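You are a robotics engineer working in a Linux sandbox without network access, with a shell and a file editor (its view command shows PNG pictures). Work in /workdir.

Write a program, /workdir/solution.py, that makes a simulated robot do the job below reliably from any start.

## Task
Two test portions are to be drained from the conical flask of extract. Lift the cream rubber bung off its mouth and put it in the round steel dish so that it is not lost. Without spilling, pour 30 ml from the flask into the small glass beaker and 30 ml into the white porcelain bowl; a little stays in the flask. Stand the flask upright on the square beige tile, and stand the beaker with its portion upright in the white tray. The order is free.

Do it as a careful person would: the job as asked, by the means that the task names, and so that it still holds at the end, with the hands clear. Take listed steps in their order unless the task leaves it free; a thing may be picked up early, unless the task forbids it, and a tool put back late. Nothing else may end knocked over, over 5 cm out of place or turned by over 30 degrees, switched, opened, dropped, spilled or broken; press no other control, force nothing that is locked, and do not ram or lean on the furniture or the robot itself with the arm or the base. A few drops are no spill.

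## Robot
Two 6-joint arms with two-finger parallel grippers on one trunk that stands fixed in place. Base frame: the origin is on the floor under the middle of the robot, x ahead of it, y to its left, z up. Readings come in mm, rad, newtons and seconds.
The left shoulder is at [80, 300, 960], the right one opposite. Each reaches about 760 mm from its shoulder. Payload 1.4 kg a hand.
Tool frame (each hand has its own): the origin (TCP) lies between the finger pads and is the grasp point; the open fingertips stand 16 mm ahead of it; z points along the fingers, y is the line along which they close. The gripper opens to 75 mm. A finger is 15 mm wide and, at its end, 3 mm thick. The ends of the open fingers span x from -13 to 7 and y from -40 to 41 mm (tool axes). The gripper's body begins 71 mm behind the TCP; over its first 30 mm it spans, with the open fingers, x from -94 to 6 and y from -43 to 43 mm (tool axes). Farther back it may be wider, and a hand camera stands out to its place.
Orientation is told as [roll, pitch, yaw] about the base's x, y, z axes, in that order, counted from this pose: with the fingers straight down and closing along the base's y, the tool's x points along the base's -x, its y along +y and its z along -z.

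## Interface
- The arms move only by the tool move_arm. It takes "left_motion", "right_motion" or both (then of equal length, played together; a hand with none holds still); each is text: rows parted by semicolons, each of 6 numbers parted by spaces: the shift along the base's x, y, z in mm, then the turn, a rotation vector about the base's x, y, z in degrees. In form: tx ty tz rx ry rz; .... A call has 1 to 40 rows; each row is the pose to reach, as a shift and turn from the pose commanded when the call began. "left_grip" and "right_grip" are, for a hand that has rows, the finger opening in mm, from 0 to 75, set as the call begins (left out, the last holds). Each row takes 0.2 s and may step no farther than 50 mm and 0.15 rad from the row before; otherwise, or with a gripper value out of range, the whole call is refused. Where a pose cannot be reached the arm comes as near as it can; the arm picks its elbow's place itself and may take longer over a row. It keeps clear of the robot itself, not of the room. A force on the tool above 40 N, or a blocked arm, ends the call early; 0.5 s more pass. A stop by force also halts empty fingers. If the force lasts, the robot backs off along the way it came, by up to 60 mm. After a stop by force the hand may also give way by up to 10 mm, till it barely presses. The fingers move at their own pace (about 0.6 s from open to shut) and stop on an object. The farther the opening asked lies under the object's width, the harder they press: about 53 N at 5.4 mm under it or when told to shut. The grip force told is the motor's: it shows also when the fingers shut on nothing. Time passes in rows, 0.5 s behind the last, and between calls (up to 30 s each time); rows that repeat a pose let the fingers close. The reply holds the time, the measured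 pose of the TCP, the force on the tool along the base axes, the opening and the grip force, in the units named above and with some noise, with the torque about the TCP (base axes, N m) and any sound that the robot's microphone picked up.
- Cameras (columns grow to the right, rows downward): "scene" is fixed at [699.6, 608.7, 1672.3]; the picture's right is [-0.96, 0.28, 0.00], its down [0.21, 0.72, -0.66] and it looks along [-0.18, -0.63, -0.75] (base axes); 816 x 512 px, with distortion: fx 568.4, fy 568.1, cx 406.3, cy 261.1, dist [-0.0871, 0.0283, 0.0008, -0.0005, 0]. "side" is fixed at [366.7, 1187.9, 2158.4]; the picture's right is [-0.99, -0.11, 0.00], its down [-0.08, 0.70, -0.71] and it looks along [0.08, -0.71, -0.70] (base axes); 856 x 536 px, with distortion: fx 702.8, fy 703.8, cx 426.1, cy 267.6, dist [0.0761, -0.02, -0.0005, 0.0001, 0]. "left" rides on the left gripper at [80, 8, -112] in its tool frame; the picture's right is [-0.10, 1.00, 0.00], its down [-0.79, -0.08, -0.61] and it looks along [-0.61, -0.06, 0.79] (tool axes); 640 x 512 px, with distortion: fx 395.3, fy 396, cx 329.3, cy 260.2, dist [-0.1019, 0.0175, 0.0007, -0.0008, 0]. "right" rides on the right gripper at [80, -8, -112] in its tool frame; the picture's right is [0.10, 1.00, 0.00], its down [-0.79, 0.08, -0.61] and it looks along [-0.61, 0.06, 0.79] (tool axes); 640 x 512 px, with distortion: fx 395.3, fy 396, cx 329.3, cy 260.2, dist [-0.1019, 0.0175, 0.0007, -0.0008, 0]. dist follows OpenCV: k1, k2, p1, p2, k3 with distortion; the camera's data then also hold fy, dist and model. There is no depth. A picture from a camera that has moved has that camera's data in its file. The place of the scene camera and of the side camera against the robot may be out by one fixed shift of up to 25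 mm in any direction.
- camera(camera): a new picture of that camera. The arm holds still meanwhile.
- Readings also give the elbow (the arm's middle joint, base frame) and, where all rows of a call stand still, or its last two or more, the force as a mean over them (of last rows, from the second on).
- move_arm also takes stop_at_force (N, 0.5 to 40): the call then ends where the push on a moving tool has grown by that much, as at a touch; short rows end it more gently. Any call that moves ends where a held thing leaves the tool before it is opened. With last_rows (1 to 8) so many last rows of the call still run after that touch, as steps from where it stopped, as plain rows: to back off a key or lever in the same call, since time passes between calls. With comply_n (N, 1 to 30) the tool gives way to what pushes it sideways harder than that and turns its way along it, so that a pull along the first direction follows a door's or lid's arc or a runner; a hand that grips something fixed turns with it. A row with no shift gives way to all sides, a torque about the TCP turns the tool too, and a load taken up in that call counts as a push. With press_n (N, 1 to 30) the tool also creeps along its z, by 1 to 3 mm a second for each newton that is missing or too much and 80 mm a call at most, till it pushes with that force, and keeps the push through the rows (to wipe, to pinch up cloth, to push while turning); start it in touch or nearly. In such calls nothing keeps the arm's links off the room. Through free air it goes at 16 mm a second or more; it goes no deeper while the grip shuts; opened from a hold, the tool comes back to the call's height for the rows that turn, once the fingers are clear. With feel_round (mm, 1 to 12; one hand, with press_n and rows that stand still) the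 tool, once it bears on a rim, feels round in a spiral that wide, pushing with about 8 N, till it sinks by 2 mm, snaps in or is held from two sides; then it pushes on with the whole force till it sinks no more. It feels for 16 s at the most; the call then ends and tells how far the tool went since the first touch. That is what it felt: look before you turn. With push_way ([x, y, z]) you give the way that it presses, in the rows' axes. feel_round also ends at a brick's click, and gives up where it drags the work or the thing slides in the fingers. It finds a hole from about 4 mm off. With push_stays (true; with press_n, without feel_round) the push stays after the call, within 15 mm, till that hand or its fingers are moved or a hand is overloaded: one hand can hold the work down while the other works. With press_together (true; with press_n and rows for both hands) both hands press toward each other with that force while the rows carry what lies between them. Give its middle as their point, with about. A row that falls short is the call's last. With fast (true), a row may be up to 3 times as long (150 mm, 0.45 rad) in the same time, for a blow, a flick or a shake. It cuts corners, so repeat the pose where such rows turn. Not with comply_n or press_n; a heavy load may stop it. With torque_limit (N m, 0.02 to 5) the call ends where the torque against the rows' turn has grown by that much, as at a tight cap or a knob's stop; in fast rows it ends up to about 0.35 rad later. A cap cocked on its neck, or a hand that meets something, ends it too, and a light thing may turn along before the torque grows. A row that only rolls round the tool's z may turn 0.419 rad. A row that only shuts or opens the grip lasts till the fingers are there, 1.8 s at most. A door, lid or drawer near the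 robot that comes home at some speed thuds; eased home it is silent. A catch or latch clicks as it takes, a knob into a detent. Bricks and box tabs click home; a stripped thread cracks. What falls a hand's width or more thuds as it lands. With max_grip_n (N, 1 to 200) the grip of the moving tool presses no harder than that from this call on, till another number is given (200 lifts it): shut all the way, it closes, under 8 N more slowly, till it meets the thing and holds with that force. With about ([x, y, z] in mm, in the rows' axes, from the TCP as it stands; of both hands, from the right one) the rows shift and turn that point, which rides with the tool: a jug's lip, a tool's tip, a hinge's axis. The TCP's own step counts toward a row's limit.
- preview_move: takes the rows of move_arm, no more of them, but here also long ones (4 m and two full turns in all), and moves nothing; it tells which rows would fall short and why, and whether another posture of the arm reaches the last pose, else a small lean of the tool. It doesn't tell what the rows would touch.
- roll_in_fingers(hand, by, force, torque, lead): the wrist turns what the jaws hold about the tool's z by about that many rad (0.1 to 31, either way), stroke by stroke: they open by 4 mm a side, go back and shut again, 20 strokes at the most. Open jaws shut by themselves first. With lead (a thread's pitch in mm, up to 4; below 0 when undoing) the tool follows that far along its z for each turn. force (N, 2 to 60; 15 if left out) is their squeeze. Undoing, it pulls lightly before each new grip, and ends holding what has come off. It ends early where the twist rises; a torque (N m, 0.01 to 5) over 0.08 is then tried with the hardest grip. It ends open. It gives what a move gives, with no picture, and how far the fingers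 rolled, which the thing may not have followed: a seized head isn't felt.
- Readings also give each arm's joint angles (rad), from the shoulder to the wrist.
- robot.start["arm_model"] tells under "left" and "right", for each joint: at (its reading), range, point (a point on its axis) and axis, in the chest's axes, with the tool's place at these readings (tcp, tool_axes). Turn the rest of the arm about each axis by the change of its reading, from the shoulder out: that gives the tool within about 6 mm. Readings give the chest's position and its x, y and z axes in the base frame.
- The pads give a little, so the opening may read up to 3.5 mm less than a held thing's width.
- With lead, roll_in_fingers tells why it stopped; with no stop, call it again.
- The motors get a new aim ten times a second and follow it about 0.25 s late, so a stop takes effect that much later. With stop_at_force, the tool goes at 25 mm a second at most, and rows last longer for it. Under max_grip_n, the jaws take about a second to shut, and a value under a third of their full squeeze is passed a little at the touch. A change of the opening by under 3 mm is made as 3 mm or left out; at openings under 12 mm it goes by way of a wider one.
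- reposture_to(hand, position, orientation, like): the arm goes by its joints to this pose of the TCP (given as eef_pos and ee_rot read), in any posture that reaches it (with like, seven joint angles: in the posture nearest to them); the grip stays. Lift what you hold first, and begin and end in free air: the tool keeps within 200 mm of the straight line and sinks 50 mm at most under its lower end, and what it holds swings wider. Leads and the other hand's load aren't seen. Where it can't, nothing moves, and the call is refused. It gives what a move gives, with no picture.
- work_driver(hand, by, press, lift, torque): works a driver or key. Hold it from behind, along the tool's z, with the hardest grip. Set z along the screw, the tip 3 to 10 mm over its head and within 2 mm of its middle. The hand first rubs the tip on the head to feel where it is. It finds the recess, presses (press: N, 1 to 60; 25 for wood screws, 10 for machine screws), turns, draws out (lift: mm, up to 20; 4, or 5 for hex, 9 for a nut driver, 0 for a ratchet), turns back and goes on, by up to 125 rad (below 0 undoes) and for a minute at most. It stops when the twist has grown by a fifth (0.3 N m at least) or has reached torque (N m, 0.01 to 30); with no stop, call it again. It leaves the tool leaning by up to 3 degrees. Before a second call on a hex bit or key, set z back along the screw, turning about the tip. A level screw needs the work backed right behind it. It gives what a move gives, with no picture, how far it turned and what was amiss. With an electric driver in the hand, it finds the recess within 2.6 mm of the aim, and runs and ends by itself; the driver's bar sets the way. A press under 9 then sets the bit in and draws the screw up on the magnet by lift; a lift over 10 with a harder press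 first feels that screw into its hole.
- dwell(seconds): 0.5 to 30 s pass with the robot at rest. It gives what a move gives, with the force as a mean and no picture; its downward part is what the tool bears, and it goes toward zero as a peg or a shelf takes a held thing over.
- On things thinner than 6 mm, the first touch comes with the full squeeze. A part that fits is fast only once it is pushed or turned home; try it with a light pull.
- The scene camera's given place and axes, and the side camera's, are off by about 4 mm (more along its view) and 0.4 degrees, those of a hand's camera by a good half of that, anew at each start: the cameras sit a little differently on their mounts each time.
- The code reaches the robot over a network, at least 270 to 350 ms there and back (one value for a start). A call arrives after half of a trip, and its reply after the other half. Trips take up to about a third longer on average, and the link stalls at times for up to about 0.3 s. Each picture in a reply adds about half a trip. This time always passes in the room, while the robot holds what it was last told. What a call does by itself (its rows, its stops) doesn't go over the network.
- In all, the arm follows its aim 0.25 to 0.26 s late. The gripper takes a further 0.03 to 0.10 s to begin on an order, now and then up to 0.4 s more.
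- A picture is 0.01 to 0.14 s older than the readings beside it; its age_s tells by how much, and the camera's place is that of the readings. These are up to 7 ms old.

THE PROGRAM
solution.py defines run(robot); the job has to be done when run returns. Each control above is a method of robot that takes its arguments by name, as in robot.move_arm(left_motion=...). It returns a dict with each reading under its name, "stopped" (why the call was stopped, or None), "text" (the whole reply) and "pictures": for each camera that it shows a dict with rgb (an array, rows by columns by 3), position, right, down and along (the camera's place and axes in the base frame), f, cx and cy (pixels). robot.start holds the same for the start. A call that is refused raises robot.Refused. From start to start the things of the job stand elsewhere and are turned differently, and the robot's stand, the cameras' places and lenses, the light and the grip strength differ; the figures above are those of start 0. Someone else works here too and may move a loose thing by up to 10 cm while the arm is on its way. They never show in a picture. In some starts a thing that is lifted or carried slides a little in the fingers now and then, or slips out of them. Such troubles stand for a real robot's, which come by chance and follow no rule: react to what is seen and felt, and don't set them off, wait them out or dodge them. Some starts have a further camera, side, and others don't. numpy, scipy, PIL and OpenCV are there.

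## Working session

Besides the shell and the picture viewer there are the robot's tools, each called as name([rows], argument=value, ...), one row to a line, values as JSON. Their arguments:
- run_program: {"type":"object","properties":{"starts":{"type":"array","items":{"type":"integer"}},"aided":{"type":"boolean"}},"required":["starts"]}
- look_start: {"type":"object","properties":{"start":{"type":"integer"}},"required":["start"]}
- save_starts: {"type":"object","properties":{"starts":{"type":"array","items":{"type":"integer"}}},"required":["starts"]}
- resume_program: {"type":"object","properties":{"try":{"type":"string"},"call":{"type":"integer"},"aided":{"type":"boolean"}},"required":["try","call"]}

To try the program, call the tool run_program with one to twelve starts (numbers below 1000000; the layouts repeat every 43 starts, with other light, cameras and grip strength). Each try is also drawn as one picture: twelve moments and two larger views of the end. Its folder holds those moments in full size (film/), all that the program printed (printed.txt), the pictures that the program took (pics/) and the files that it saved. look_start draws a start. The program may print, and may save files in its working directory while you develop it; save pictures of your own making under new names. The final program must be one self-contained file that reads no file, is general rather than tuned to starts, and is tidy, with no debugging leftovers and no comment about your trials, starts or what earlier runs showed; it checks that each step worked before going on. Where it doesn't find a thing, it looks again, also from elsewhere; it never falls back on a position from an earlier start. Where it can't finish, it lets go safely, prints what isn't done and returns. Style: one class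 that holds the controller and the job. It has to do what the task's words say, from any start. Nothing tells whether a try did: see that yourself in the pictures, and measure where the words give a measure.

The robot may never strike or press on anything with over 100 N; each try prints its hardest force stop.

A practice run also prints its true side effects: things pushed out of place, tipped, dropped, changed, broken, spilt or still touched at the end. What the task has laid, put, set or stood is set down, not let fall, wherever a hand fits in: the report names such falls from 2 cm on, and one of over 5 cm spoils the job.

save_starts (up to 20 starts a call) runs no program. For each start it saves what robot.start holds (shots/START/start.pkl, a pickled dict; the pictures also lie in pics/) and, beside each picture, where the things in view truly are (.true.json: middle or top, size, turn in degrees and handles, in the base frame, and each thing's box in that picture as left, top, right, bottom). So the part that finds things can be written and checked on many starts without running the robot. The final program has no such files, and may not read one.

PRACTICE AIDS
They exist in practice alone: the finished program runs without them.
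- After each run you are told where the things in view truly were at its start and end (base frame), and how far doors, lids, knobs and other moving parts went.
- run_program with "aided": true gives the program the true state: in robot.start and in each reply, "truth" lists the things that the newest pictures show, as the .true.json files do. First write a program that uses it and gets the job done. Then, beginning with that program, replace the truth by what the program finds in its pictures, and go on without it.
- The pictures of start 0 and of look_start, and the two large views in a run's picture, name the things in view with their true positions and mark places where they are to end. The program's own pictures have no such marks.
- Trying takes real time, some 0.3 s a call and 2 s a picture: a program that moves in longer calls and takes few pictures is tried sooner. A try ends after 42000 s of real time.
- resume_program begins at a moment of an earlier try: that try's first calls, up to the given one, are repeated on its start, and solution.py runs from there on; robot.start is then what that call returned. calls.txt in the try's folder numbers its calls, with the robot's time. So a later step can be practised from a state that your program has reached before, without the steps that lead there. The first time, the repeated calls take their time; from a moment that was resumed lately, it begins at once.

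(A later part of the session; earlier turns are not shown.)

```bash
cd /workdir; ls; ls tools; wc -l src/*; cat src/p5_pour.py
```

```text
pics
runs
shots
solution.py
src
start0
tools
view
cal1.py
cal2.py
cal3.py
cal_finger.py
crop.py
dev.py
dog.py
e1.py
e_cal.py
e_grasp.py
ed.py
exp2.py
exp3.py
exp_base.py
fin.sh
fit0.py
k1.py
kin.py
lab.py
lay.py
lg.sh
list.py
m1.py
m2.py
m3.py
mk.sh
mock.py
mock0.py
mockrun.py
mont.py
q1.py
q10.py
q11.py
q12.py
q13.py
q2.py
q3.py
q4.py
q5.py
q6.py
q7.py
q8.py
q9.py
rec.py
replay.py
res.py
src_012
src_015
src_016b
src_017
src_019
src_021
sum.sh
t1.py
t2.py
t3.py
t4.py
t5.py
t_search.py
t_show.py
v1.py
v10.py
v11.py
v12.py
v13.py
v2.py
v3.py
v4.py
v5.py
v6.py
v7.py
v8.py
v9.py
vis0.py
x_e1.py
x_job.py
x_job019.py
x_pour1.py
x_pour2.py
x_reach.py
  581 src/p1_head.py
  388 src/p2_see.py
  207 src/p3_move.py
  336 src/p4_job.py
  200 src/p5_pour.py
  159 src/p6_work.py
 1871 total

    # ------------------------------------------------------------ pouring

    def pour_pose(self, plan, tilt, grip=None):
        """The tool's pose for a tilt of the flask, with the lip as low over the vessel as the hand allows."""
        grip = self.in_hand("flask") if grip is None else grip
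        radius, rim = BULK[plan.vessel][0]
        axes = rotation(UP * plan.heading) @ rotation([0, tilt, 0]) @ rotation(-UP * plan.side)
        lip = UP * (rim + max(0, 205 * np.cos(tilt) - 6)) - SETBACK[plan.vessel] * rotation(UP * plan.heading)[:, 0]
        flask = pose(lip - axes @ [LIP_RADIUS * np.cos(plan.side), LIP_RADIUS * np.sin(plan.side), FLASK_HEIGHT], axes)
        tool = flask @ np.linalg.inv(grip)
        x, y, z, size = np.vstack([moved_balls(tool, hand_balls(held_width("flask", grip))),
                                   moved_balls(flask, thing_balls("flask"))]).T
        floor = np.clip(rim - 2 * (np.hypot(x, y) - size - radius - 2), 5, rim) + RIM_GAP
        return shifted(tool, self.spot(plan.vessel) + UP * (max((floor + size - z).max(), 0) + plan.rise))

    def pour_poses(self, plan, grip=None):
        """Poses along the whole of a pour."""
        return [self.pour_pose(plan, tilt, grip) for tilt in (*WAY_TILTS, LAST_TILT[plan.vessel])]

    def fall(self, plan, grip):
        """How high the lip is over the vessel's rim while the extract runs."""
        mouth = apply(self.pour_pose(plan, LAST_TILT[plan.vessel] - 5 * DEG, grip) @ grip, UP * FLASK_HEIGHT)
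        return mouth[2] - LIP_RADIUS - self.spot(plan.vessel)[2] - BULK[plan.vessel][0][1]

    def pour_plans(self, vessel, grip, margin=6, highest=40):
        """The ways to tip the flask over a vessel that the right arm can follow to the end, the best first."""
        ahead = self.heading("right", self.spot(vessel))
        kinds = [SimpleNamespace(vessel=vessel, heading=0, side=side * DEG, rise=rise)
                 for side in POUR_SIDES for rise in (0, 5, 11, 18)]
        for kind in kinds:
            kind.fall = self.fall(kind, grip)
            kind.flaw = 0.025 * kind.fall + 0.15 * (kind.side < 0)
        for kind in sorted(kinds, key=lambda kind: kind.flaw):
            for turn in (0, 12, -12, 25, -25, 40, -40, 55, -55) if kind.fall <= highest else ():
                plan = SimpleNamespace(**{**vars(kind), "heading": ahead + kind.side + turn * DEG})
                if self.clear_path("right", self.pour_poses(plan, grip), margin, [vessel], ("flask", grip), POUR_SLACK):
                    yield plan

    def lookouts(self, plan, grip):
        """Poses from which the left hand's camera can read the level during a pour, as (flaw, pose), best first."""
        goals = self.pour_poses(plan, grip)
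        path = self.solve_all("right", goals, self.seed("right", goals[0][:3, 3]))
        busy, blocking = (self.swept("right", part, ("flask", grip)) for part in (path, path[-2:]))
        target = self.spot(plan.vessel) + UP * 17
        if plan.vessel == "bowl":
            blocking = np.vstack([blocking, moved_balls(self.where("beaker"), thing_balls("beaker"))])
        wall = ring(24 if plan.vessel == "beaker" else 33, 0, 0, 36)
        choices = []
        for distance in (260, 300, 350, 420):
            for rank, elevation in enumerate(WATCH_ANGLES[plan.vessel]):
                for turn in range(-75, 46, 15):
                    goal = self.vantage("left", target, distance, elevation * DEG, turn * DEG)
                    eye = (goal @ self.arms["left"].mount)[:3, 3]
                    side = facing(wall, eye - target)
                    read = wall[side > 0.7 if plan.vessel == "beaker" else side < 0.2, :3] + target
                    choices.append((distance / 1000 + 0.05 * rank - in_sight(eye, read, blocking).mean() + 0.74, goal))
        for flaw, goal in sorted(choices, key=lambda choice: choice[0]):
            angles = self.solve("left", goal, self.seed("left", goal[:3, 3]), SLACK) if flaw < 0.7 else None
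            if angles is not None and self.room("left", [angles], ["arm", "flask"]) > 25:
                balls = self.swept("left", [angles])
                if apart(balls, busy) > ARM_GAP + 8 and not ((balls[:, 0] > 610) & (balls[:, 1] > 260)).any():
                    yield flaw, goal

    def plan_pour(self, vessel, grip):
        """Ways to pour into a vessel with a good view of its level, the best first."""
        ranked = []
        for plan in islice(self.pour_plans(vessel, grip), 16):
            if len(ranked) > 2 and min(flaw for flaw, _ in ranked) < plan.flaw + 0.15:
                break
            ranked += [(flaw + plan.flaw, plan) for flaw, _ in islice(self.lookouts(plan, grip), 1)]
        return [plan for _, plan in sorted(ranked, key=lambda entry: entry[0])]

    def take_position(self, vessel, tried):
        """Hold the flask upright over a vessel, with the left hand's camera on it; gives the plan, or None."""
        for _ in range(5):
            self.withdraw("left")
            grip = self.in_hand("flask")
            plans = self.plan_pour(vessel, grip)
            if not plans:
                return None
            plan = plans[tried % len(plans)]
            lookouts = [goal for _, goal in islice(self.lookouts(plan, grip), 8)]
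            arrived = self.travel("right", self.pour_pose(plan, 0))
            stayed = self.stays(vessel, *HANDS)
            self.check_hold("right")
            if arrived and stayed:
                arrived = any(self.travel("left", goal) for goal in lookouts)
                stayed = self.stays(vessel, *HANDS)
            if not stayed:
                self.look_again(vessel)
                continue
            plan.path = self.solve_all("right", self.pour_poses(plan))
            if arrived and plan.path is not None:
                return plan
            tried += 1
        return None

    def tilt(self):
        return np.arccos(np.clip(self.where("flask")[2, 2], -1, 1))

    def tip(self, plan, tilt, speed):
        """Tip the flask about its lip."""
        tilts = np.linspace(self.tilt(), tilt, int(abs(tilt - self.tilt()) / (4 * DEG)) + 2)[1:]
        path = self.solve_all("right", [self.pour_pose(plan, value) for value in tilts])
        return path is not None and self.run_path("right", path, speed)

    def tip_on(self, plan, tilt, step):
        """Tip the flask a little further. The motors' aims move on as they are, so no joint turns back."""
        path = self.solve_all("right", [self.pour_pose(plan, tilt), self.pour_pose(plan, tilt + step)])
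        aim = self.arms["right"].aim
        return path is not None and self.send("right", [aim + share * (path[1] - path[0]) for share in (0.3, 0.7, 1)])

    def tip_back(self, plan):
        """Cut off the stream and right the flask, if need be along the joint path that was planned."""
        self.tip(plan, max(self.tilt() - 25 * DEG, 0), 18)
        if not self.tip(plan, 0, 22):
            self.run_path("right", [angles for angles, tilt in zip(plan.path, WAY_TILTS) if tilt <= self.tilt()][::-1])

    def gauge(self, vessel):
        """What a vessel holds (ml), as the left hand's camera reads it."""
        view = self.take_view("left")
        frame = self.relative(view, vessel)
        edges = contour(vessel, np.linalg.inv(frame)[:3, 3], filled=True)
        return volume(vessel, liquid_level(view, vessel, fitted(view, edges, frame)))

    def lean(self, plan):
        """Tip the flask to where it is about to run; whether it and the vessel are then where they should be."""
        for short, speed, least in ((28, 18, GONE), (12, 10, -1)):
            arrived = self.tip(plan, self.brink - short * DEG, speed)
            stayed = self.stays(plan.vessel, *HANDS, least=least)
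            self.check_hold("right")
            if not (arrived and stayed):
                return False
        return True

    def dose(self, plan):
        """Tip on, step by step, until what the vessel holds and what is on its way make a portion.

        Each step frees some more extract, which takes seconds to run out. The gauge corrects this reckoning.
        """
        vessel, rate = plan.vessel, YIELD[plan.vessel]
        before = amount = self.portions[vessel]
        tilt = min(self.brink + 0.4 * (PORTION - amount) / rate - 0.4 * DEG, MOST_TILT[vessel])
        tipped, astir = self.tip(plan, tilt, 10), False
        for _ in range(16):
            for glance in range(7):
                coming = max(self.tilt() - self.brink, 0) * rate
                run = coming * (0.28 if glance else 0.45)
                reading = self.gauge(vessel)
                astir = astir or abs(reading - before) > 0.8
                if reading < LEAST_READING[vessel]:
                    error = min(LEAST_READING[vessel] + max(ASTIR[vessel], 0) - amount - run, 0)
                else:
                    error = reading + astir * ASTIR[vessel] - amount - run
                amount += run + 0.45 * np.clip(error, -6, 8)
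                self.portions[vessel] = amount
                self.brink += run / rate
                if amount + 0.5 * (coming - run) > PORTION - 0.6:
                    self.brink = min(self.brink, self.tilt())
                    return
                if glance >= 2 and amount + coming - run < PORTION:
                    break
            wanted = np.clip(0.75 * (PORTION + 1 - amount - coming + run), 2, 8.5)
            step = min(wanted / rate, MOST_TILT[vessel] - tilt)
            if not tipped or step < 0.1 * DEG or not self.tip_on(plan, tilt, step):
                return
            tilt += step

    def pour(self, vessel):
        """Pour a portion into a vessel, check it at rest and top it up; whether that is done."""
        arm, plan = self.arms["right"], None
        self.brink = min(self.brink, FIRST_TILT + 1.5 * DEG + sum(self.portions[name] / YIELD[name] for name in YIELD))
        for tried in range(4):
            plan = plan or self.take_position(vessel, tried)
            if plan is None:
                break
            before = self.portions[vessel]
            try:
                ready = self.lean(plan)
                if ready:
                    self.dose(plan)
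            finally:
                if arm.held:
                    arm.weight -= 0.01 * (self.portions[vessel] - before)
                    self.tip_back(plan)
            if not ready:
                plan = None
                continue
            self.reply = self.robot.dwell(seconds=3)
            self.portions[vessel] = np.median([self.gauge(vessel) for _ in range(3)])
            if self.portions[vessel] > PORTION - 3 or self.brink > MOST_TILT[vessel] - 0.5 * DEG:
                self.due.remove(vessel)
                break
        self.withdraw("left")
        return vessel not in self.due

    def drain(self):
        """Pour what is due from the held flask, then stand it on the tile."""
        return all(self.pour(vessel) for vessel in list(self.due)) and self.stand("right", "tile")
```

```bash
cd /workdir; cat src/p1_head.py; cat src/p2_see.py
```

```text
"""Drain two 30 ml portions from a conical flask with a two-armed robot.

Lengths are in mm and poses are 4 x 4 matrices in the base frame. One Kalman filter holds the
places of the things together with the errors of the cameras and of the arms' joint readings;
every picture refines it by fitting the things' contours.
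"""
from itertools import islice
from types import SimpleNamespace

import cv2
import numpy as np
from scipy.spatial.distance import cdist

UP = np.array([0.0, 0.0, 1.0])
HANDS = ("left", "right")
JOINTS = [0, 1, 3, 4, 5, 6]
DEG = np.pi / 180

# The bench: height of its top, and the part of it where the job's things are looked for.
BENCH = 788.0
WORK_AREA = ((430, 880), (-440, 480))

# Each thing as a stack of (half width, height), the widest first; all but two are round.
BULK = {
    "tray": [(90, 22)],
    "tile": [(75, 12)],
    "bowl": [(43, 33)],
    "dish": [(43, 34)],
    "flask": [(41, 45), (33, 75), (26, 105), (20, 138)],
    "beaker": [(28, 72)],
    "bung": [(20, 26)],
}
STANDING = ("tray", "tile", "bowl", "dish", "flask", "beaker")
HALF_SIDES = {"tray": (129.8, 89.8), "tile": (74.8, 74.8)}
FLASK_HEIGHT, BUNG_HEIGHT, LIP_RADIUS = 138.0, 26.0, 16.5
# How high over the bench a thing stands on each support.
FLOORS = {None: 0.0, "tile": 12.0, "tray": 3.0, "dish": 2.0, "flask": FLASK_HEIGHT}
GOALS = {"bung": "dish", "flask": "tile", "beaker": "tray"}
# The share of its contour that must show for a thing to count as seen; much looks a little like a bung.
SEEN = {"bung": 0.66, "flask": 0.38, "beaker": 0.38}
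# With less than this share showing, a thing is no longer where it was.
GONE = 0.15

# How a thing is taken: the squeeze (N), its weight (N), and the holds, the best
# first: height of the tool's point, how far that stops short of the axis, dip of the fingers.
GRASPS = {
    "bung": SimpleNamespace(force=20, weight=0.3,
                            holds=((18, 2, 24), (18, 2, 34), (18, 3, 14), (25, 0, 72), (25, 0, 55))),
    "flask": SimpleNamespace(force=200, weight=2.05,
                             holds=((108, 5, 18), (108, 5, 26), (108, 5, 34), (109, 6, 10), (116, 8, 3),
                                    (114, 11.5, 5))),
    "beaker": SimpleNamespace(force=25, weight=0.5,
                              holds=((46, 0, 42), (46, 0, 52), (54, 0, 35), (46, 0, 62), (58, 3, 28))),
}

# The portion (ml), and the inside of the two vessels as (height, radius).
PORTION = 30.0
INSIDES = {
    "beaker": [(3, 24), (32, 24)],
    "bowl": [(4.2, 22.7), (5, 24.1), (9, 27.6), (13, 30.2), (18, 33), (25, 36.3), (32, 39.3)],
}
# How steeply a camera looks down on a vessel to read its level, and how far the flask is tipped
# to the side of the fingers, the best first (degrees).
WATCH_ANGLES = {"beaker": (38, 34, 43, 30), "bowl": (48, 54, 42, 36, 30)}
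POUR_SIDES = (40, 50, 60, 70, -45, -57, -68)
# How far before a vessel's middle the flask's lip is held, as the stream leaves it in an arc, and how
# far flask and hand keep off the rim.
SETBACK = {"beaker": 12.0, "bowl": 19.0}
RIM_GAP = 4.0
# Tilts that the flask passes on its way to a pour.
WAY_TILTS = np.array([0, 15, 27, 42, 60, 78, 89]) * DEG
# The tilt at which the flask begins to run; for each pour, the tilt that it is planned up to, the
# greatest that it may take, and the ml per radian.
FIRST_TILT = 89.5 * DEG
LAST_TILT = {"beaker": 98.5 * DEG, "bowl": 104 * DEG}
MOST_TILT = {"beaker": 103 * DEG, "bowl": 108 * DEG}
YIELD = {"beaker": 6.0 / DEG, "bowl": 4.2 / DEG}
# The least that the gauge can read, and how much lower it reads while the extract is astir (ml).
LEAST_READING = {"beaker": 12.0, "bowl": 4.0}
ASTIR = {"beaker": -2.6, "bowl": 7.0}

# Kinds of contour: bright inside and dark outside, a thin bright line, an edge of either sense;
# then the tints that the inside and the surroundings of a thing may have.
STEP, LINE, EDGE, WHITE, BEIGE, AMBER, YELLOW, STEEL, DARK, PALE = range(10)

# The arm: stiffness (N mm / rad) and friction (as an angle of lag) of its joints.
STIFFNESS = np.array([80e3, 80e3, 80e3, 10e3, 10e3, 10e3])
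FRICTION = np.array([0.18, 0.65, 0.5, 0.4, 0.32, 0.3]) * DEG
# The elbow stays bent by this much (rad), lest it snap through.
LEAST_BEND = 0.38
# What a plan leaves to spare of each joint's range, more so for a pour, and the gap that the arms keep between them.
SLACK = np.array([0.02, 0.02, 0.12, 0.02, 0.02, 0.02])
POUR_SLACK = np.array([0.02, 0.02, 0.19, 0.02, 0.02, 0.02])
ARM_GAP = 35.0
# With less than this opening, the fingers hold nothing.
SHUT = 15.0
# Corners of a finger (tool x, distance from its pad, tool z).
FINGER = np.array([[4, 0, 17], [-7, 0, 16], [-7, 3, 16], [3, 8, -7], [-22, 0, 0], [-22, 6, 0],
                   [-36, 0, -19], [-36, 12, -19], [4, 16, -30], [-52, 0, -43], [-52, 20, -43],
                   [5, 25, -52], [4, 25, -65], [4, 0, -62], [-30, 25, -62], [-65, 25, -62],
                   [-65, 0, -62]], float)
# The outer and the inner edge of a finger as its camera sees them.
FINGER_EDGES = (np.array([[6.1, 21.1, -44.9], [5.9, 7.4, -11.4], [5.9, 2.9, 13.6]]),
                np.array([[-7.7, 0, 12.9], [-15.6, 0, 4.5], [-20.6, 0, -2.7], [-38.7, 0, -32.7]]))
# The rest of the hand, with its camera, as balls (tool x, y, z, radius).
HAND_BALLS = np.array([[x, y, -84, 15] for x in (-8, -44, -80) for y in (-36, 0, 36)]
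                      + [[-43, 0, z, 34] for z in (-120, -150, -180)]
                      + [[80, 0, -116, 25], [50, 0, -125, 10], [20, 0, -135, 10]], float)


# ---------------------------------------------------------------- geometry

def rotation(vector):
    return cv2.Rodrigues(np.asarray(vector, float))[0]


def rotation_vector(matrix):
    return cv2.Rodrigues(np.ascontiguousarray(matrix[:3, :3]))[0].ravel()


def pose(position=(0, 0, 0), turn=(0, 0, 0)):
    """A pose from a position and a rotation vector or matrix."""
    result = np.eye(4)
    result[:3, :3] = turn if np.ndim(turn) == 2 else rotation(turn)
    result[:3, 3] = position
    return result


def apply(frame, points):
    return points @ frame[:3, :3].T + frame[:3, 3]


def shifted(frame, shift):
    return pose(shift) @ frame


def backed(frame, distance):
    """A tool pose drawn back along its fingers."""
    return frame @ pose([0, 0, -distance])


def gap(goal, frame):
    """The shift and the rotation vector that take frame to goal."""
    return np.r_[goal[:3, 3] - frame[:3, 3], rotation_vector(goal[:3, :3] @ frame[:3, :3].T)]


def pointing(heading, dip):
    """Tool axes for fingers that point along a heading, dip below level, and close sideways."""
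    return rotation(UP * heading) @ rotation([0, dip - np.pi / 2, 0]) @ np.diag([-1.0, 1.0, -1.0])


def read_pose(reply, hand):
    roll, pitch, yaw = reply[hand + "_ee_rot"]
    axes = rotation(UP * yaw) @ rotation([0, pitch, 0]) @ rotation([roll, 0, 0])
    return pose(reply[hand + "_eef_pos"], axes @ pointing(0, np.pi / 2))


def squared_up(axes):
    """The rotation nearest to three rounded axes."""
    left, _, right = np.linalg.svd(np.transpose(axes))
    return left @ right


def camera_pose(picture):
    return pose(picture["position"], squared_up([picture[k] for k in ("right", "down", "along")]))


def make_arm(start, hand):
    """The chain of one arm in the base frame, with its camera's place on the tool."""
    model = start["arm_model"][hand]
    chest = pose(start["chest position"], squared_up(start["chest axes"]))
    axes = np.array(model["axis"], float)[JOINTS] @ chest[:3, :3].T
    limits = np.array(model["range"], float)[JOINTS] + [0.03, -0.03]
    limits[2, 0] = LEAST_BEND
    mount = np.linalg.inv(read_pose(start, hand)) @ camera_pose(start["pictures"][hand])
    return SimpleNamespace(
        zero=np.array(model["at"], float)[JOINTS], limits=limits,
        points=apply(chest, np.array(model["point"], float)[JOINTS]),
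        axes=axes / np.linalg.norm(axes, axis=1)[:, None],
        home=chest @ pose(model["tcp"], squared_up(model["tool_axes"])),
        told_mount=mount, mount=mount, aim=np.array(model["at"], float)[JOINTS],
        held=None, grip=None, origin=None, weight=0.0)


def chain(arm, angles):
    """The tool's pose, and a point on each joint with its axis."""
    turn, shift = np.eye(3), np.zeros(3)
    points, axes = np.empty((6, 3)), np.empty((6, 3))
    for i in range(6):
        points[i], axes[i] = turn @ arm.points[i] + shift, turn @ arm.axes[i]
        turn = turn @ rotation(arm.axes[i] * (angles[i] - arm.zero[i]))
        shift = points[i] - turn @ arm.points[i]
    return pose(shift, turn) @ arm.home, points, axes


def solve_arm(arm, goal, angles):
    """Joint angles that bring the tool nearest to goal, and whether they reach it."""
    scale = np.array([1, 1, 1, 200, 200, 200])
    for _ in range(30):
        tool, points, axes = chain(arm, angles)
        error = gap(goal, tool) * scale
        if np.linalg.norm(error) < 0.05:
            break
        slope = np.c_[np.cross(axes, tool[:3, 3] - points), axes].T * scale[:, None]
        step = np.linalg.solve(slope.T @ slope + 20 * np.eye(6), slope.T @ error)
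        moved = np.clip(angles + step / max(1, np.abs(step).max() / 0.4), *arm.limits.T)
        if np.abs(moved - angles).max() < 2e-5:
            break
        angles = moved
    return angles, np.linalg.norm(error) < 0.5


def swing(base, start, goal):
    """Poses from start to goal on a way that swings round the upright axis through base."""
    ends = []
    for frame in (start, goal):
        heading = np.arctan2(*(frame[1::-1, 3] - base[1::-1]))
        ends.append((heading, np.linalg.inv(pose(base, UP * heading)) @ frame))
    (first, near), (last, far) = ends
    change, direct = gap(far, near), gap(goal, start)
    count = int(max(np.linalg.norm(direct[:3]) / 15, np.linalg.norm(direct[3:]) / 0.08)) + 1
    return [pose(base, UP * (first + share * (last - first)))
            @ pose(near[:3, 3] + share * change[:3], rotation(share * change[3:]) @ near[:3, :3])
            for share in np.arange(1, count + 1) / count]


def paced(arm, path, speed):
    """A joint path resampled into rows that ease in and out; speed is in mm a row."""
    path = np.array(path)
    tools = [chain(arm, angles)[0] for angles in path]
    steps = [gap(after, before) for before, after in zip(tools, tools[1:])]
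    lengths = [max(np.linalg.norm(step[:3]), 300 * np.linalg.norm(step[3:]), 1e-6) for step in steps]
    way = np.r_[0, np.cumsum(lengths)]
    count = max(int(way[-1] / speed) + 4, 4)
    pace = np.minimum(np.minimum(np.arange(count), np.arange(count)[::-1]) + 1, 4)
    marks = np.cumsum(pace) / pace.sum() * way[-1]
    return np.array([np.interp(marks, way, joint) for joint in path.T]).T


def held_width(name, grip):
    """The opening that the fingers have on a thing with this pose in the tool's frame."""
    if name == "flask":
        return np.interp(np.linalg.inv(grip)[2, 3], [26, 102], [74, 37.5])
    return {"bung": 32.0, "beaker": 52.0}[name]


def well_gripped(name, grip, width, on_flask):
    """Whether the fingers' opening fits a thing; too wide for the bung, they have caught the flask's lip."""
    return -9 < width - held_width(name, grip) < (3 if on_flask else 12 if name == "bung" else 9)


def firm(grip):
    """Whether a thing with this pose in the tool's frame lies between the pads, not just the fingertips."""
    return np.linalg.inv(grip)[0, 3] > -9.8


def slippage(before, after):
    """How far a thing has moved in the fingers between two grips; one is as far as it may."""
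    change = gap(np.linalg.inv(after), np.linalg.inv(before))
    return max(np.linalg.norm(change[:3]) / 13, np.linalg.norm(change[3:]) / (11 * DEG))


def finger_points(opening, side):
    return (FINGER + [0, opening / 2, 0]) * [1, side, 1]


def hand_balls(opening):
    """Balls (x, y, z, radius) that cover the hand, in the tool's frame."""
    corners = np.vstack([finger_points(opening, side) for side in (1, -1)])
    return np.vstack([np.c_[corners, np.ones(len(corners))], HAND_BALLS])


def link_balls(points):
    """Balls that cover the links between the joints."""
    share = np.linspace(0, 1, 6)[:, None]
    centres = np.vstack([points[i] + share * (points[i + 1] - points[i]) for i in range(1, 5)])
    return np.c_[centres, np.full(len(centres), 42.0)]


def moved_balls(frame, balls):
    return np.c_[apply(frame, balls[:, :3]), balls[:, 3]]


def apart(balls, others):
    """The least distance between two sets of balls."""
    return (cdist(balls[:, :3], others[:, :3]) - balls[:, 3:] - others[:, 3]).min()


def in_sight(eye, points, balls):
    """For each point, whether the way to it from the eye misses all the balls."""
    rays, centres = points - eye, balls[:, :3] - eye
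    share = np.clip(rays @ centres.T / np.square(rays).sum(1)[:, None], 0, 1)
    return (np.linalg.norm(share[..., None] * rays[:, None] - centres, axis=2) > balls[:, 3]).all(1)


def thing_balls(name):
    """Balls that cover a carried thing, in its own frame."""
    levels = {"flask": [(33, 8, 8), (24, 35, 12), (14, 70, 14), (4, 100, 15), (14, 134, 5)],
              "beaker": [(19, 6, 6), (15, 35, 11), (22, 67, 6)], "bung": [(14, 5, 5), (11, 21, 5)]}[name]
    return np.vstack([np.c_[ring(radius, height, 0, 10)[:, :3], np.full(10, size)]
                      for radius, height, size in levels])


# ---------------------------------------------------------------- contours and pictures

def ring(radius, height, kind, count=40):
    """Rows of point, tangent and kind along a level circle."""
    angle = (np.arange(count) + 0.5) * 2 * np.pi / count
    cos, sin, one = np.cos(angle), np.sin(angle), np.ones(count)
    return np.c_[radius * cos, radius * sin, height * one, -sin, cos, 0 * one, kind * one]


def flanks(low, high, eye, kind, count):
    """The two side outlines of a cone between two (radius, height) circles."""
    radius, height = np.linspace(low, high, count).T
    taper = (high[0] - low[0]) / (high[1] - low[1])
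    spread = np.arccos(np.clip((low[0] - taper * (low[1] - eye[2])) / np.hypot(*eye[:2]), -1, 1))
    rows = []
    for side in (1, -1):
        angle = np.arctan2(eye[1], eye[0]) + side * spread
        out = np.array([np.cos(angle), np.sin(angle)])
        rows.append(np.c_[np.outer(radius, out), height,
                          np.tile([*(side * taper * out), side, kind], (count, 1))])
    return np.vstack(rows)


def rectangle(half_sides, height, corner, kind, count):
    """Rows along the sides of a level rectangle, short of its corners."""
    rows = []
    for k in range(4):
        out, along = rotation(UP * k * np.pi / 2).T[:2]
        reach = half_sides[1 - k % 2] - corner
        points = out * half_sides[k % 2] + np.outer(np.linspace(-reach, reach, count), along)
        rows.append(np.c_[points + UP * height, np.tile([*along, kind], (count, 1))])
    return np.vstack(rows)


def blob(centre, eye, circles):
    """Rows along circles (radius, kind) that face the eye, for a thing that may lie any way up."""
    sight = eye - centre
< truncated lines 341-712 >
...mera_pose(picture), focal=(picture["f"], picture.get("fy", picture["f"])),
            centre=(picture["cx"], picture["cy"]), distortion=picture.get("dist", [0] * 4))
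        if camera in HANDS:
            arm = self.arms[camera]
            tool = chain(arm, self.readings(camera))[0]
            view.nudge = np.linalg.inv(tool) @ view.frame @ np.linalg.inv(arm.told_mount)

        red, green, blue = cv2.split(np.log(cv2.GaussianBlur(rgb.astype(np.float32), (0, 0), 1) + 15))
        yellowness = (red + green) / 2 - blue
        lit = (grey >= np.percentile(grey, 70)) & (rgb.max(2) < 250)
        self.cast.setdefault(camera, np.median(yellowness[lit]) if lit.any() else 0.0)
        view.yellowness = yellowness - self.cast[camera]
        view.brightness = green - np.percentile(green, 97)
        view.tints = tints(view.brightness, view.yellowness)

        hidden = np.zeros(grey.shape, np.uint8)
        undo = np.linalg.inv(self.eye(view))
        for hand in HANDS:
            if hand == camera:
                to_camera = np.linalg.inv(self.arms[hand].mount)
                shapes = [finger_points(self.opening(hand), side) for side in (1, -1)]
                shapes.append(np.array([[x, y, z] for x, z in ((4, -61), (0, -100)) for y in (-55, 55)]))
                for shape in shapes:
                    hull = cv2.convexHull(project(view, apply(to_camera, shape)).astype(np.int32))
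                    cv2.fillConvexPoly(hidden, hull, 1)
                    cv2.polylines(hidden, [hull], True, 1, 16)
                continue
            for *centre, radius in moved_balls(undo, self.arm_balls(hand)):
                if centre[2] > 60:
                    pixel = project(view, np.array(centre))
                    size = (radius + 15) * view.focal[0] / centre[2]
                    cv2.circle(hidden, (int(pixel[0]), int(pixel[1])), int(size), 1, -1)
        view.clear = np.pad(1 - hidden[4:-4, 4:-4], 4).astype(np.float32)
        return view

    def bench_only(self, view):
        """A view in which the opaque things count as hidden, so that only what lies between them shows."""
        clear = view.clear.copy()
        for name in ("tray", "tile", "bowl", "dish"):
            (radius, height), boxy = BULK[name][0], name in HALF_SIDES
            rim = (rectangle(HALF_SIDES[name], height, 0, 0, 2) if boxy else ring(radius, height, 0))[:, :3]
            foot = rim * [1, 1, 0] * (1 if boxy else 0.7)
            points = apply(self.relative(view, name), np.vstack([rim, foot]))
            if points[:, 2].min() > 40:
                hull = cv2.convexHull(project(view, points).astype(np.int32))
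                cv2.fillConvexPoly(clear, hull, 0)
                cv2.polylines(clear, [hull], True, 0, 4)
        return SimpleNamespace(**{**vars(view), "clear": clear})

    def fit_for(self, views, name):
        """The views as they serve to look for a thing; a bung on the bench may have rolled against others."""
        astray = name == "bung" and not self.support[name] and not self.holder(name)
        return [self.bench_only(view) for view in views] if astray else views

    def looks(self, name, frame):
        """The contour that a thing now has, for a pose in a camera's frame."""
        if name == "flask":
            filled = not (self.holder(name) or self.support[name] or any(self.portions.values()))
        else:
            filled = self.portions.get(name, 0) > 8
        return contour(name, np.linalg.inv(frame)[:3, 3], self.capped, filled, self.holder(name) or self.support[name])

    def outline(self, view, name, frame):
        return trace(view, self.looks(name, frame), frame)

    def check_mount(self, view):
        """Correct a hand camera's place on its tool by the fingers that it sees."""
        arm, rows = self.arms[view.camera], finger_contour(self.opening(view.camera))
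        whole = SimpleNamespace(**{**vars(view), "clear": np.ones_like(view.clear)})
        prior = np.diag(np.array([1.3, 1.3, 2.7, 0.003, 0.003, 0.003]) ** -2.0)
        error = np.zeros(6)
        for reach in (16, 12, 9, 7, 5, 4, 3, 3):
            frame = pose(error[:3], error[3:]) @ np.linalg.inv(arm.mount)
            weight, pull = contour_pull(whole, *trace(view, rows, frame), reach, 0)
            error += np.linalg.solve(weight + prior, pull - prior @ error)
        if error @ prior @ error < 30:
            arm.mount = arm.mount @ np.linalg.inv(pose(error[:3], error[3:]))

    def backing(self, view, name, state=None):
        """The supported and the visible share of a thing's contour at its estimated place."""
        points, normals, kinds = self.outline(view, name, self.relative(view, name, state))
        return np.ravel(evidence(view, points[None], normals, kinds, 1.5))

    def align(self, sights):
        """The likely change of state that lays contours best over their pictures, by random search."""
        values, vectors = np.linalg.eigh(self.covariance)
        root = vectors * np.sqrt(np.maximum(values, 0))
        best, width = np.zeros(len(self.state)), 1.0
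        for _ in range(6):
            draws = self.random.normal(size=(700, len(best))) * np.linspace(0, 1.4, 700)[:, None] ** 0.3
            changes = width * draws @ root.T
            score, blur = 0, 0
            for view, name, slope in sights:
                points, normals, kinds = self.outline(view, name, self.relative(view, name, self.state + best))
                placings = drift(points, changes @ slope.T)
                scatter = np.linalg.norm(placings[:, 0, :2].std(0))
                score = score + evidence(view, placings, normals, kinds, max(1.5, 0.35 * scatter))[0]
                blur = max(blur, scatter)
            best = best + changes[np.argmax(score)]
            if blur < 2.5:
                break
            width *= 0.45
        return best

    def fuse(self, views, names):
        """Refine the estimate by the contours of some things in some pictures; whether any bore them out."""
        sights = [(view, name, self.sensitivity(view, name)) for view in views for name in sorted(names)
                  if self.backing(view, name)[1] > 0.1]
        if not sights:
            return False
        change = self.align(sights)
        shares = [self.backing(view, name, self.state + change) for view, name, _ in sights]
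        sights = [sight for sight, (supported, visible) in zip(sights, shares)
                  if visible >= 0.2 and supported >= 0.3 * visible]
        if not sights:
            return False
        prior = np.linalg.inv(self.covariance)
        fault = np.diag([0.4 ** 2] * 3 + [0.003 ** 2] * 3)
        for reach in (5, 4, 3, 2.5, 2.5):
            weight, pull = prior.copy(), np.zeros(len(change))
            for view, name, slope in sights:
                frame = self.relative(view, name, self.state + change)
                local, tug = contour_pull(view, *self.outline(view, name, frame), reach, frame[:3, 3])
                temper = np.linalg.inv(np.eye(6) + local @ fault)
                centred = np.vstack([slope[:3] + np.cross(slope[3:].T, frame[:3, 3]).T, slope[3:]])
                weight += centred.T @ temper @ local @ centred
                pull += centred.T @ temper @ (tug + local @ centred @ change)
            change = np.linalg.solve(weight, pull)
        covariance = np.linalg.inv(weight)
        self.state, self.covariance = self.state + change, (covariance + covariance.T) / 2
        return True

    def scan(self, views, name, spots, yaw, slack):
        """Score each of many spots as the place of a standing thing, over several pictures."""
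        height = self.bench() + FLOORS[self.support[name]]
        middle = spots.mean(0)
        supported, visible = np.zeros((2, len(spots)))
        for view in views:
            undo = np.linalg.inv(self.eye(view))
            points, normals, kinds = self.outline(view, name, undo @ pose([*middle, height], UP * yaw))
            for first in range(0, len(spots), 8000):
                part = slice(first, first + 8000)
                placings = (points + ((spots[part] - middle) @ undo[:3, :2].T)[:, None]).astype(np.float32)
                shares = evidence(view, placings, normals, kinds, slack)
                supported[part] += shares[0]
                visible[part] += shares[1]
        return supported / (visible + 0.15)

    def search(self, views, name, area):
        """The best place for a thing within an area: (score, spot, yaw)."""
        views, boxy = self.fit_for(views, name), name in HALF_SIDES
        step = 8.0 if boxy else 3.0
        yaws = np.arange(0, 180 if name == "tray" else 90, 6) * DEG if boxy else [0.0]
        spots = np.stack(np.meshgrid(*(np.arange(*span, step) for span in area)), -1).reshape(-1, 2)
        for other in set(self.anchor) - self.unsure - {name}:
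            distances = footprint_distance(other, self.where(other), spots)
            if other == self.support[name]:
                spots = spots[distances < -12]
            elif not self.holder(other) and self.support[other] != name and not self.support[name]:
                spots = spots[distances > BULK[name][0][0] - 12]
        if not len(spots):
            return 0.0, None, None
        scores = np.array([self.scan(views, name, spots, yaw, step * 0.8) for yaw in yaws])
        nearby = np.stack(np.meshgrid(*[np.linspace(-step, step, 9)] * 2), -1).reshape(-1, 2)
        found = []
        for _ in range(4):
            turn, index = np.unravel_index(scores.argmax(), scores.shape)
            for yaw in yaws[turn] + np.arange(-4.5, 5, 1.5) * DEG if boxy else yaws:
                fine = self.scan(views, name, spots[index] + nearby, yaw, 2.0 if boxy else 1.5)
                found.append((fine.max(), spots[index] + nearby[fine.argmax()], yaw))
            scores[:, np.linalg.norm(spots - spots[index], axis=1) < 25] = -1
        return max(found, key=lambda entry: entry[0])

    def find(self, views, name, area, least):
        """Take the best place in an area for a thing, if its score is above least."""
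        score, spot, yaw = self.search(views, name, area)
        if score > least:
            self.put(name, spot, yaw, 50)
            self.unsure.discard(name)
            for view in sorted(views, key=lambda view: -self.backing(view, name)[0])[:1]:
                middle, slope = self.relative(view, name)[:3, 3], self.sensitivity(view, name)
                ray = middle / np.linalg.norm(middle)
                self.pin(np.cross(ray, slope[:3].T + np.cross(slope[3:].T, middle)).T, 2.5)
        return score > least

    def discover(self, views):
        """Find the things that are still missing, laying each picture on those that are known."""
        aligned = []
        for view in views:
            if self.fuse([view], set(STANDING) - self.unsure) or view.camera in self.fixed:
                aligned.append(view)
            least = 0.68 if len(aligned) < 2 else 0.45 if view is views[-1] else 0.62
            found = [name for name in STANDING
                     if name in self.unsure and aligned and self.find(aligned, name, WORK_AREA, least)]
            for earlier in aligned:
                self.fuse([earlier], found)

    def presence(self, views, name):
        """How far the pictures bear out a thing's estimated place, and how much of it they show."""
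        supported, visible = sum(self.backing(view, name) for view in self.fit_for(views, name))
        return supported / (visible + 0.15), visible

    def slides(self, view, name):
        """Poses that a held thing may have slid or turned to in the fingers, by its hand's picture."""
        to_camera = np.linalg.inv(view.nudge @ self.arms[view.camera].mount)
        moves = np.array([[ahead, 0, -down] for ahead in np.arange(-10, 11, 2.5) for down in np.arange(-6, 38, 1.5)])
        least, found = max(self.presence([view], name)[0] + 0.1, 0.3), []
        for turns in np.split(np.arange(-45, 46, 3), [5, 12, 19, 26]):
            options = []
            for turn in turns * DEG:
                grip = pose(turn=[0, turn, 0]) @ self.in_hand(name)
                frame = to_camera @ grip
                points, normals, kinds = self.outline(view, name, frame)
                supported, visible = evidence(view, points + (moves @ frame[:3, :3].T)[:, None], normals, kinds, 1.5)
                scores = supported / (visible + 0.15) - 0.2 * abs(turn) - 0.005 * np.abs(moves[:, 0])
                options.append((scores.max(), grip @ pose(moves[scores.argmax()])))
            score, grip = max(options, key=lambda option: option[0])
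            if score > least:
                found.append(grip)
        return found

    def follow_held(self, views, name):
        """Fit a held thing to the pictures, where it was or where it may have slid to, whichever they bear out best."""
        self.loosen(name, [0.8, 0.1, 0.4, 0, 0.015, 0.004])
        own = [view for view in views if view.camera == self.holder(name)]
        grips = [grip for view in own for grip in self.slides(view, name)]
        before, start, outcomes = self.in_hand(name), (self.state, self.covariance, self.anchor[name]), []
        for grip in [None] + grips:
            self.state, self.covariance, self.anchor[name] = (part.copy() for part in start)
            if grip is not None:
                self.restart(name, grip, [3, 0.5, 2, 0.01, 0.05, 0.015])
            self.fuse(own, [name])
            self.fuse([view for view in views if view.camera != self.holder(name)], [name])
            present, slid = self.presence(views, name)[0], slippage(before, self.in_hand(name))
            if grip is None or present > 0.42:
                outcomes.append((present - min(0.06 * slid, 0.1), self.state, self.covariance, self.anchor[name]))
        _, self.state, self.covariance, self.anchor[name] = max(outcomes, key=lambda outcome: outcome[0])

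    def look(self, *hands):
        """Look with the fixed cameras and the given hands, and follow whatever has moved; gives the views."""
        views = [self.take_view(camera) for camera in self.fixed + list(hands)]
        known = [name for name in self.anchor if name not in self.unsure]
        standing = [name for name in known if not self.holder(name)]
        for name in standing:
            self.loosen(name, [0.5, 0.5, 0, 0, 0, 0.002 * (name in HALF_SIDES)])
        for camera in self.fixed:
            self.loosen(camera, [0.3] * 3 + [3e-4] * 3)
        for view in views:
            self.fuse([view], standing)
        for name in set(known) - set(standing) - {"bung"}:
            self.follow_held(views, name)
        for name in standing:
            present, visible = self.presence(views, name)
            if visible > 0.4 and present < 0.55:
                if self.find(views, name, around(self.spot(name), 125), max(present + 0.25, 0.45, SEEN.get(name, 0))):
                    for view in views:
                        self.fuse([view], [name])
        return views
```

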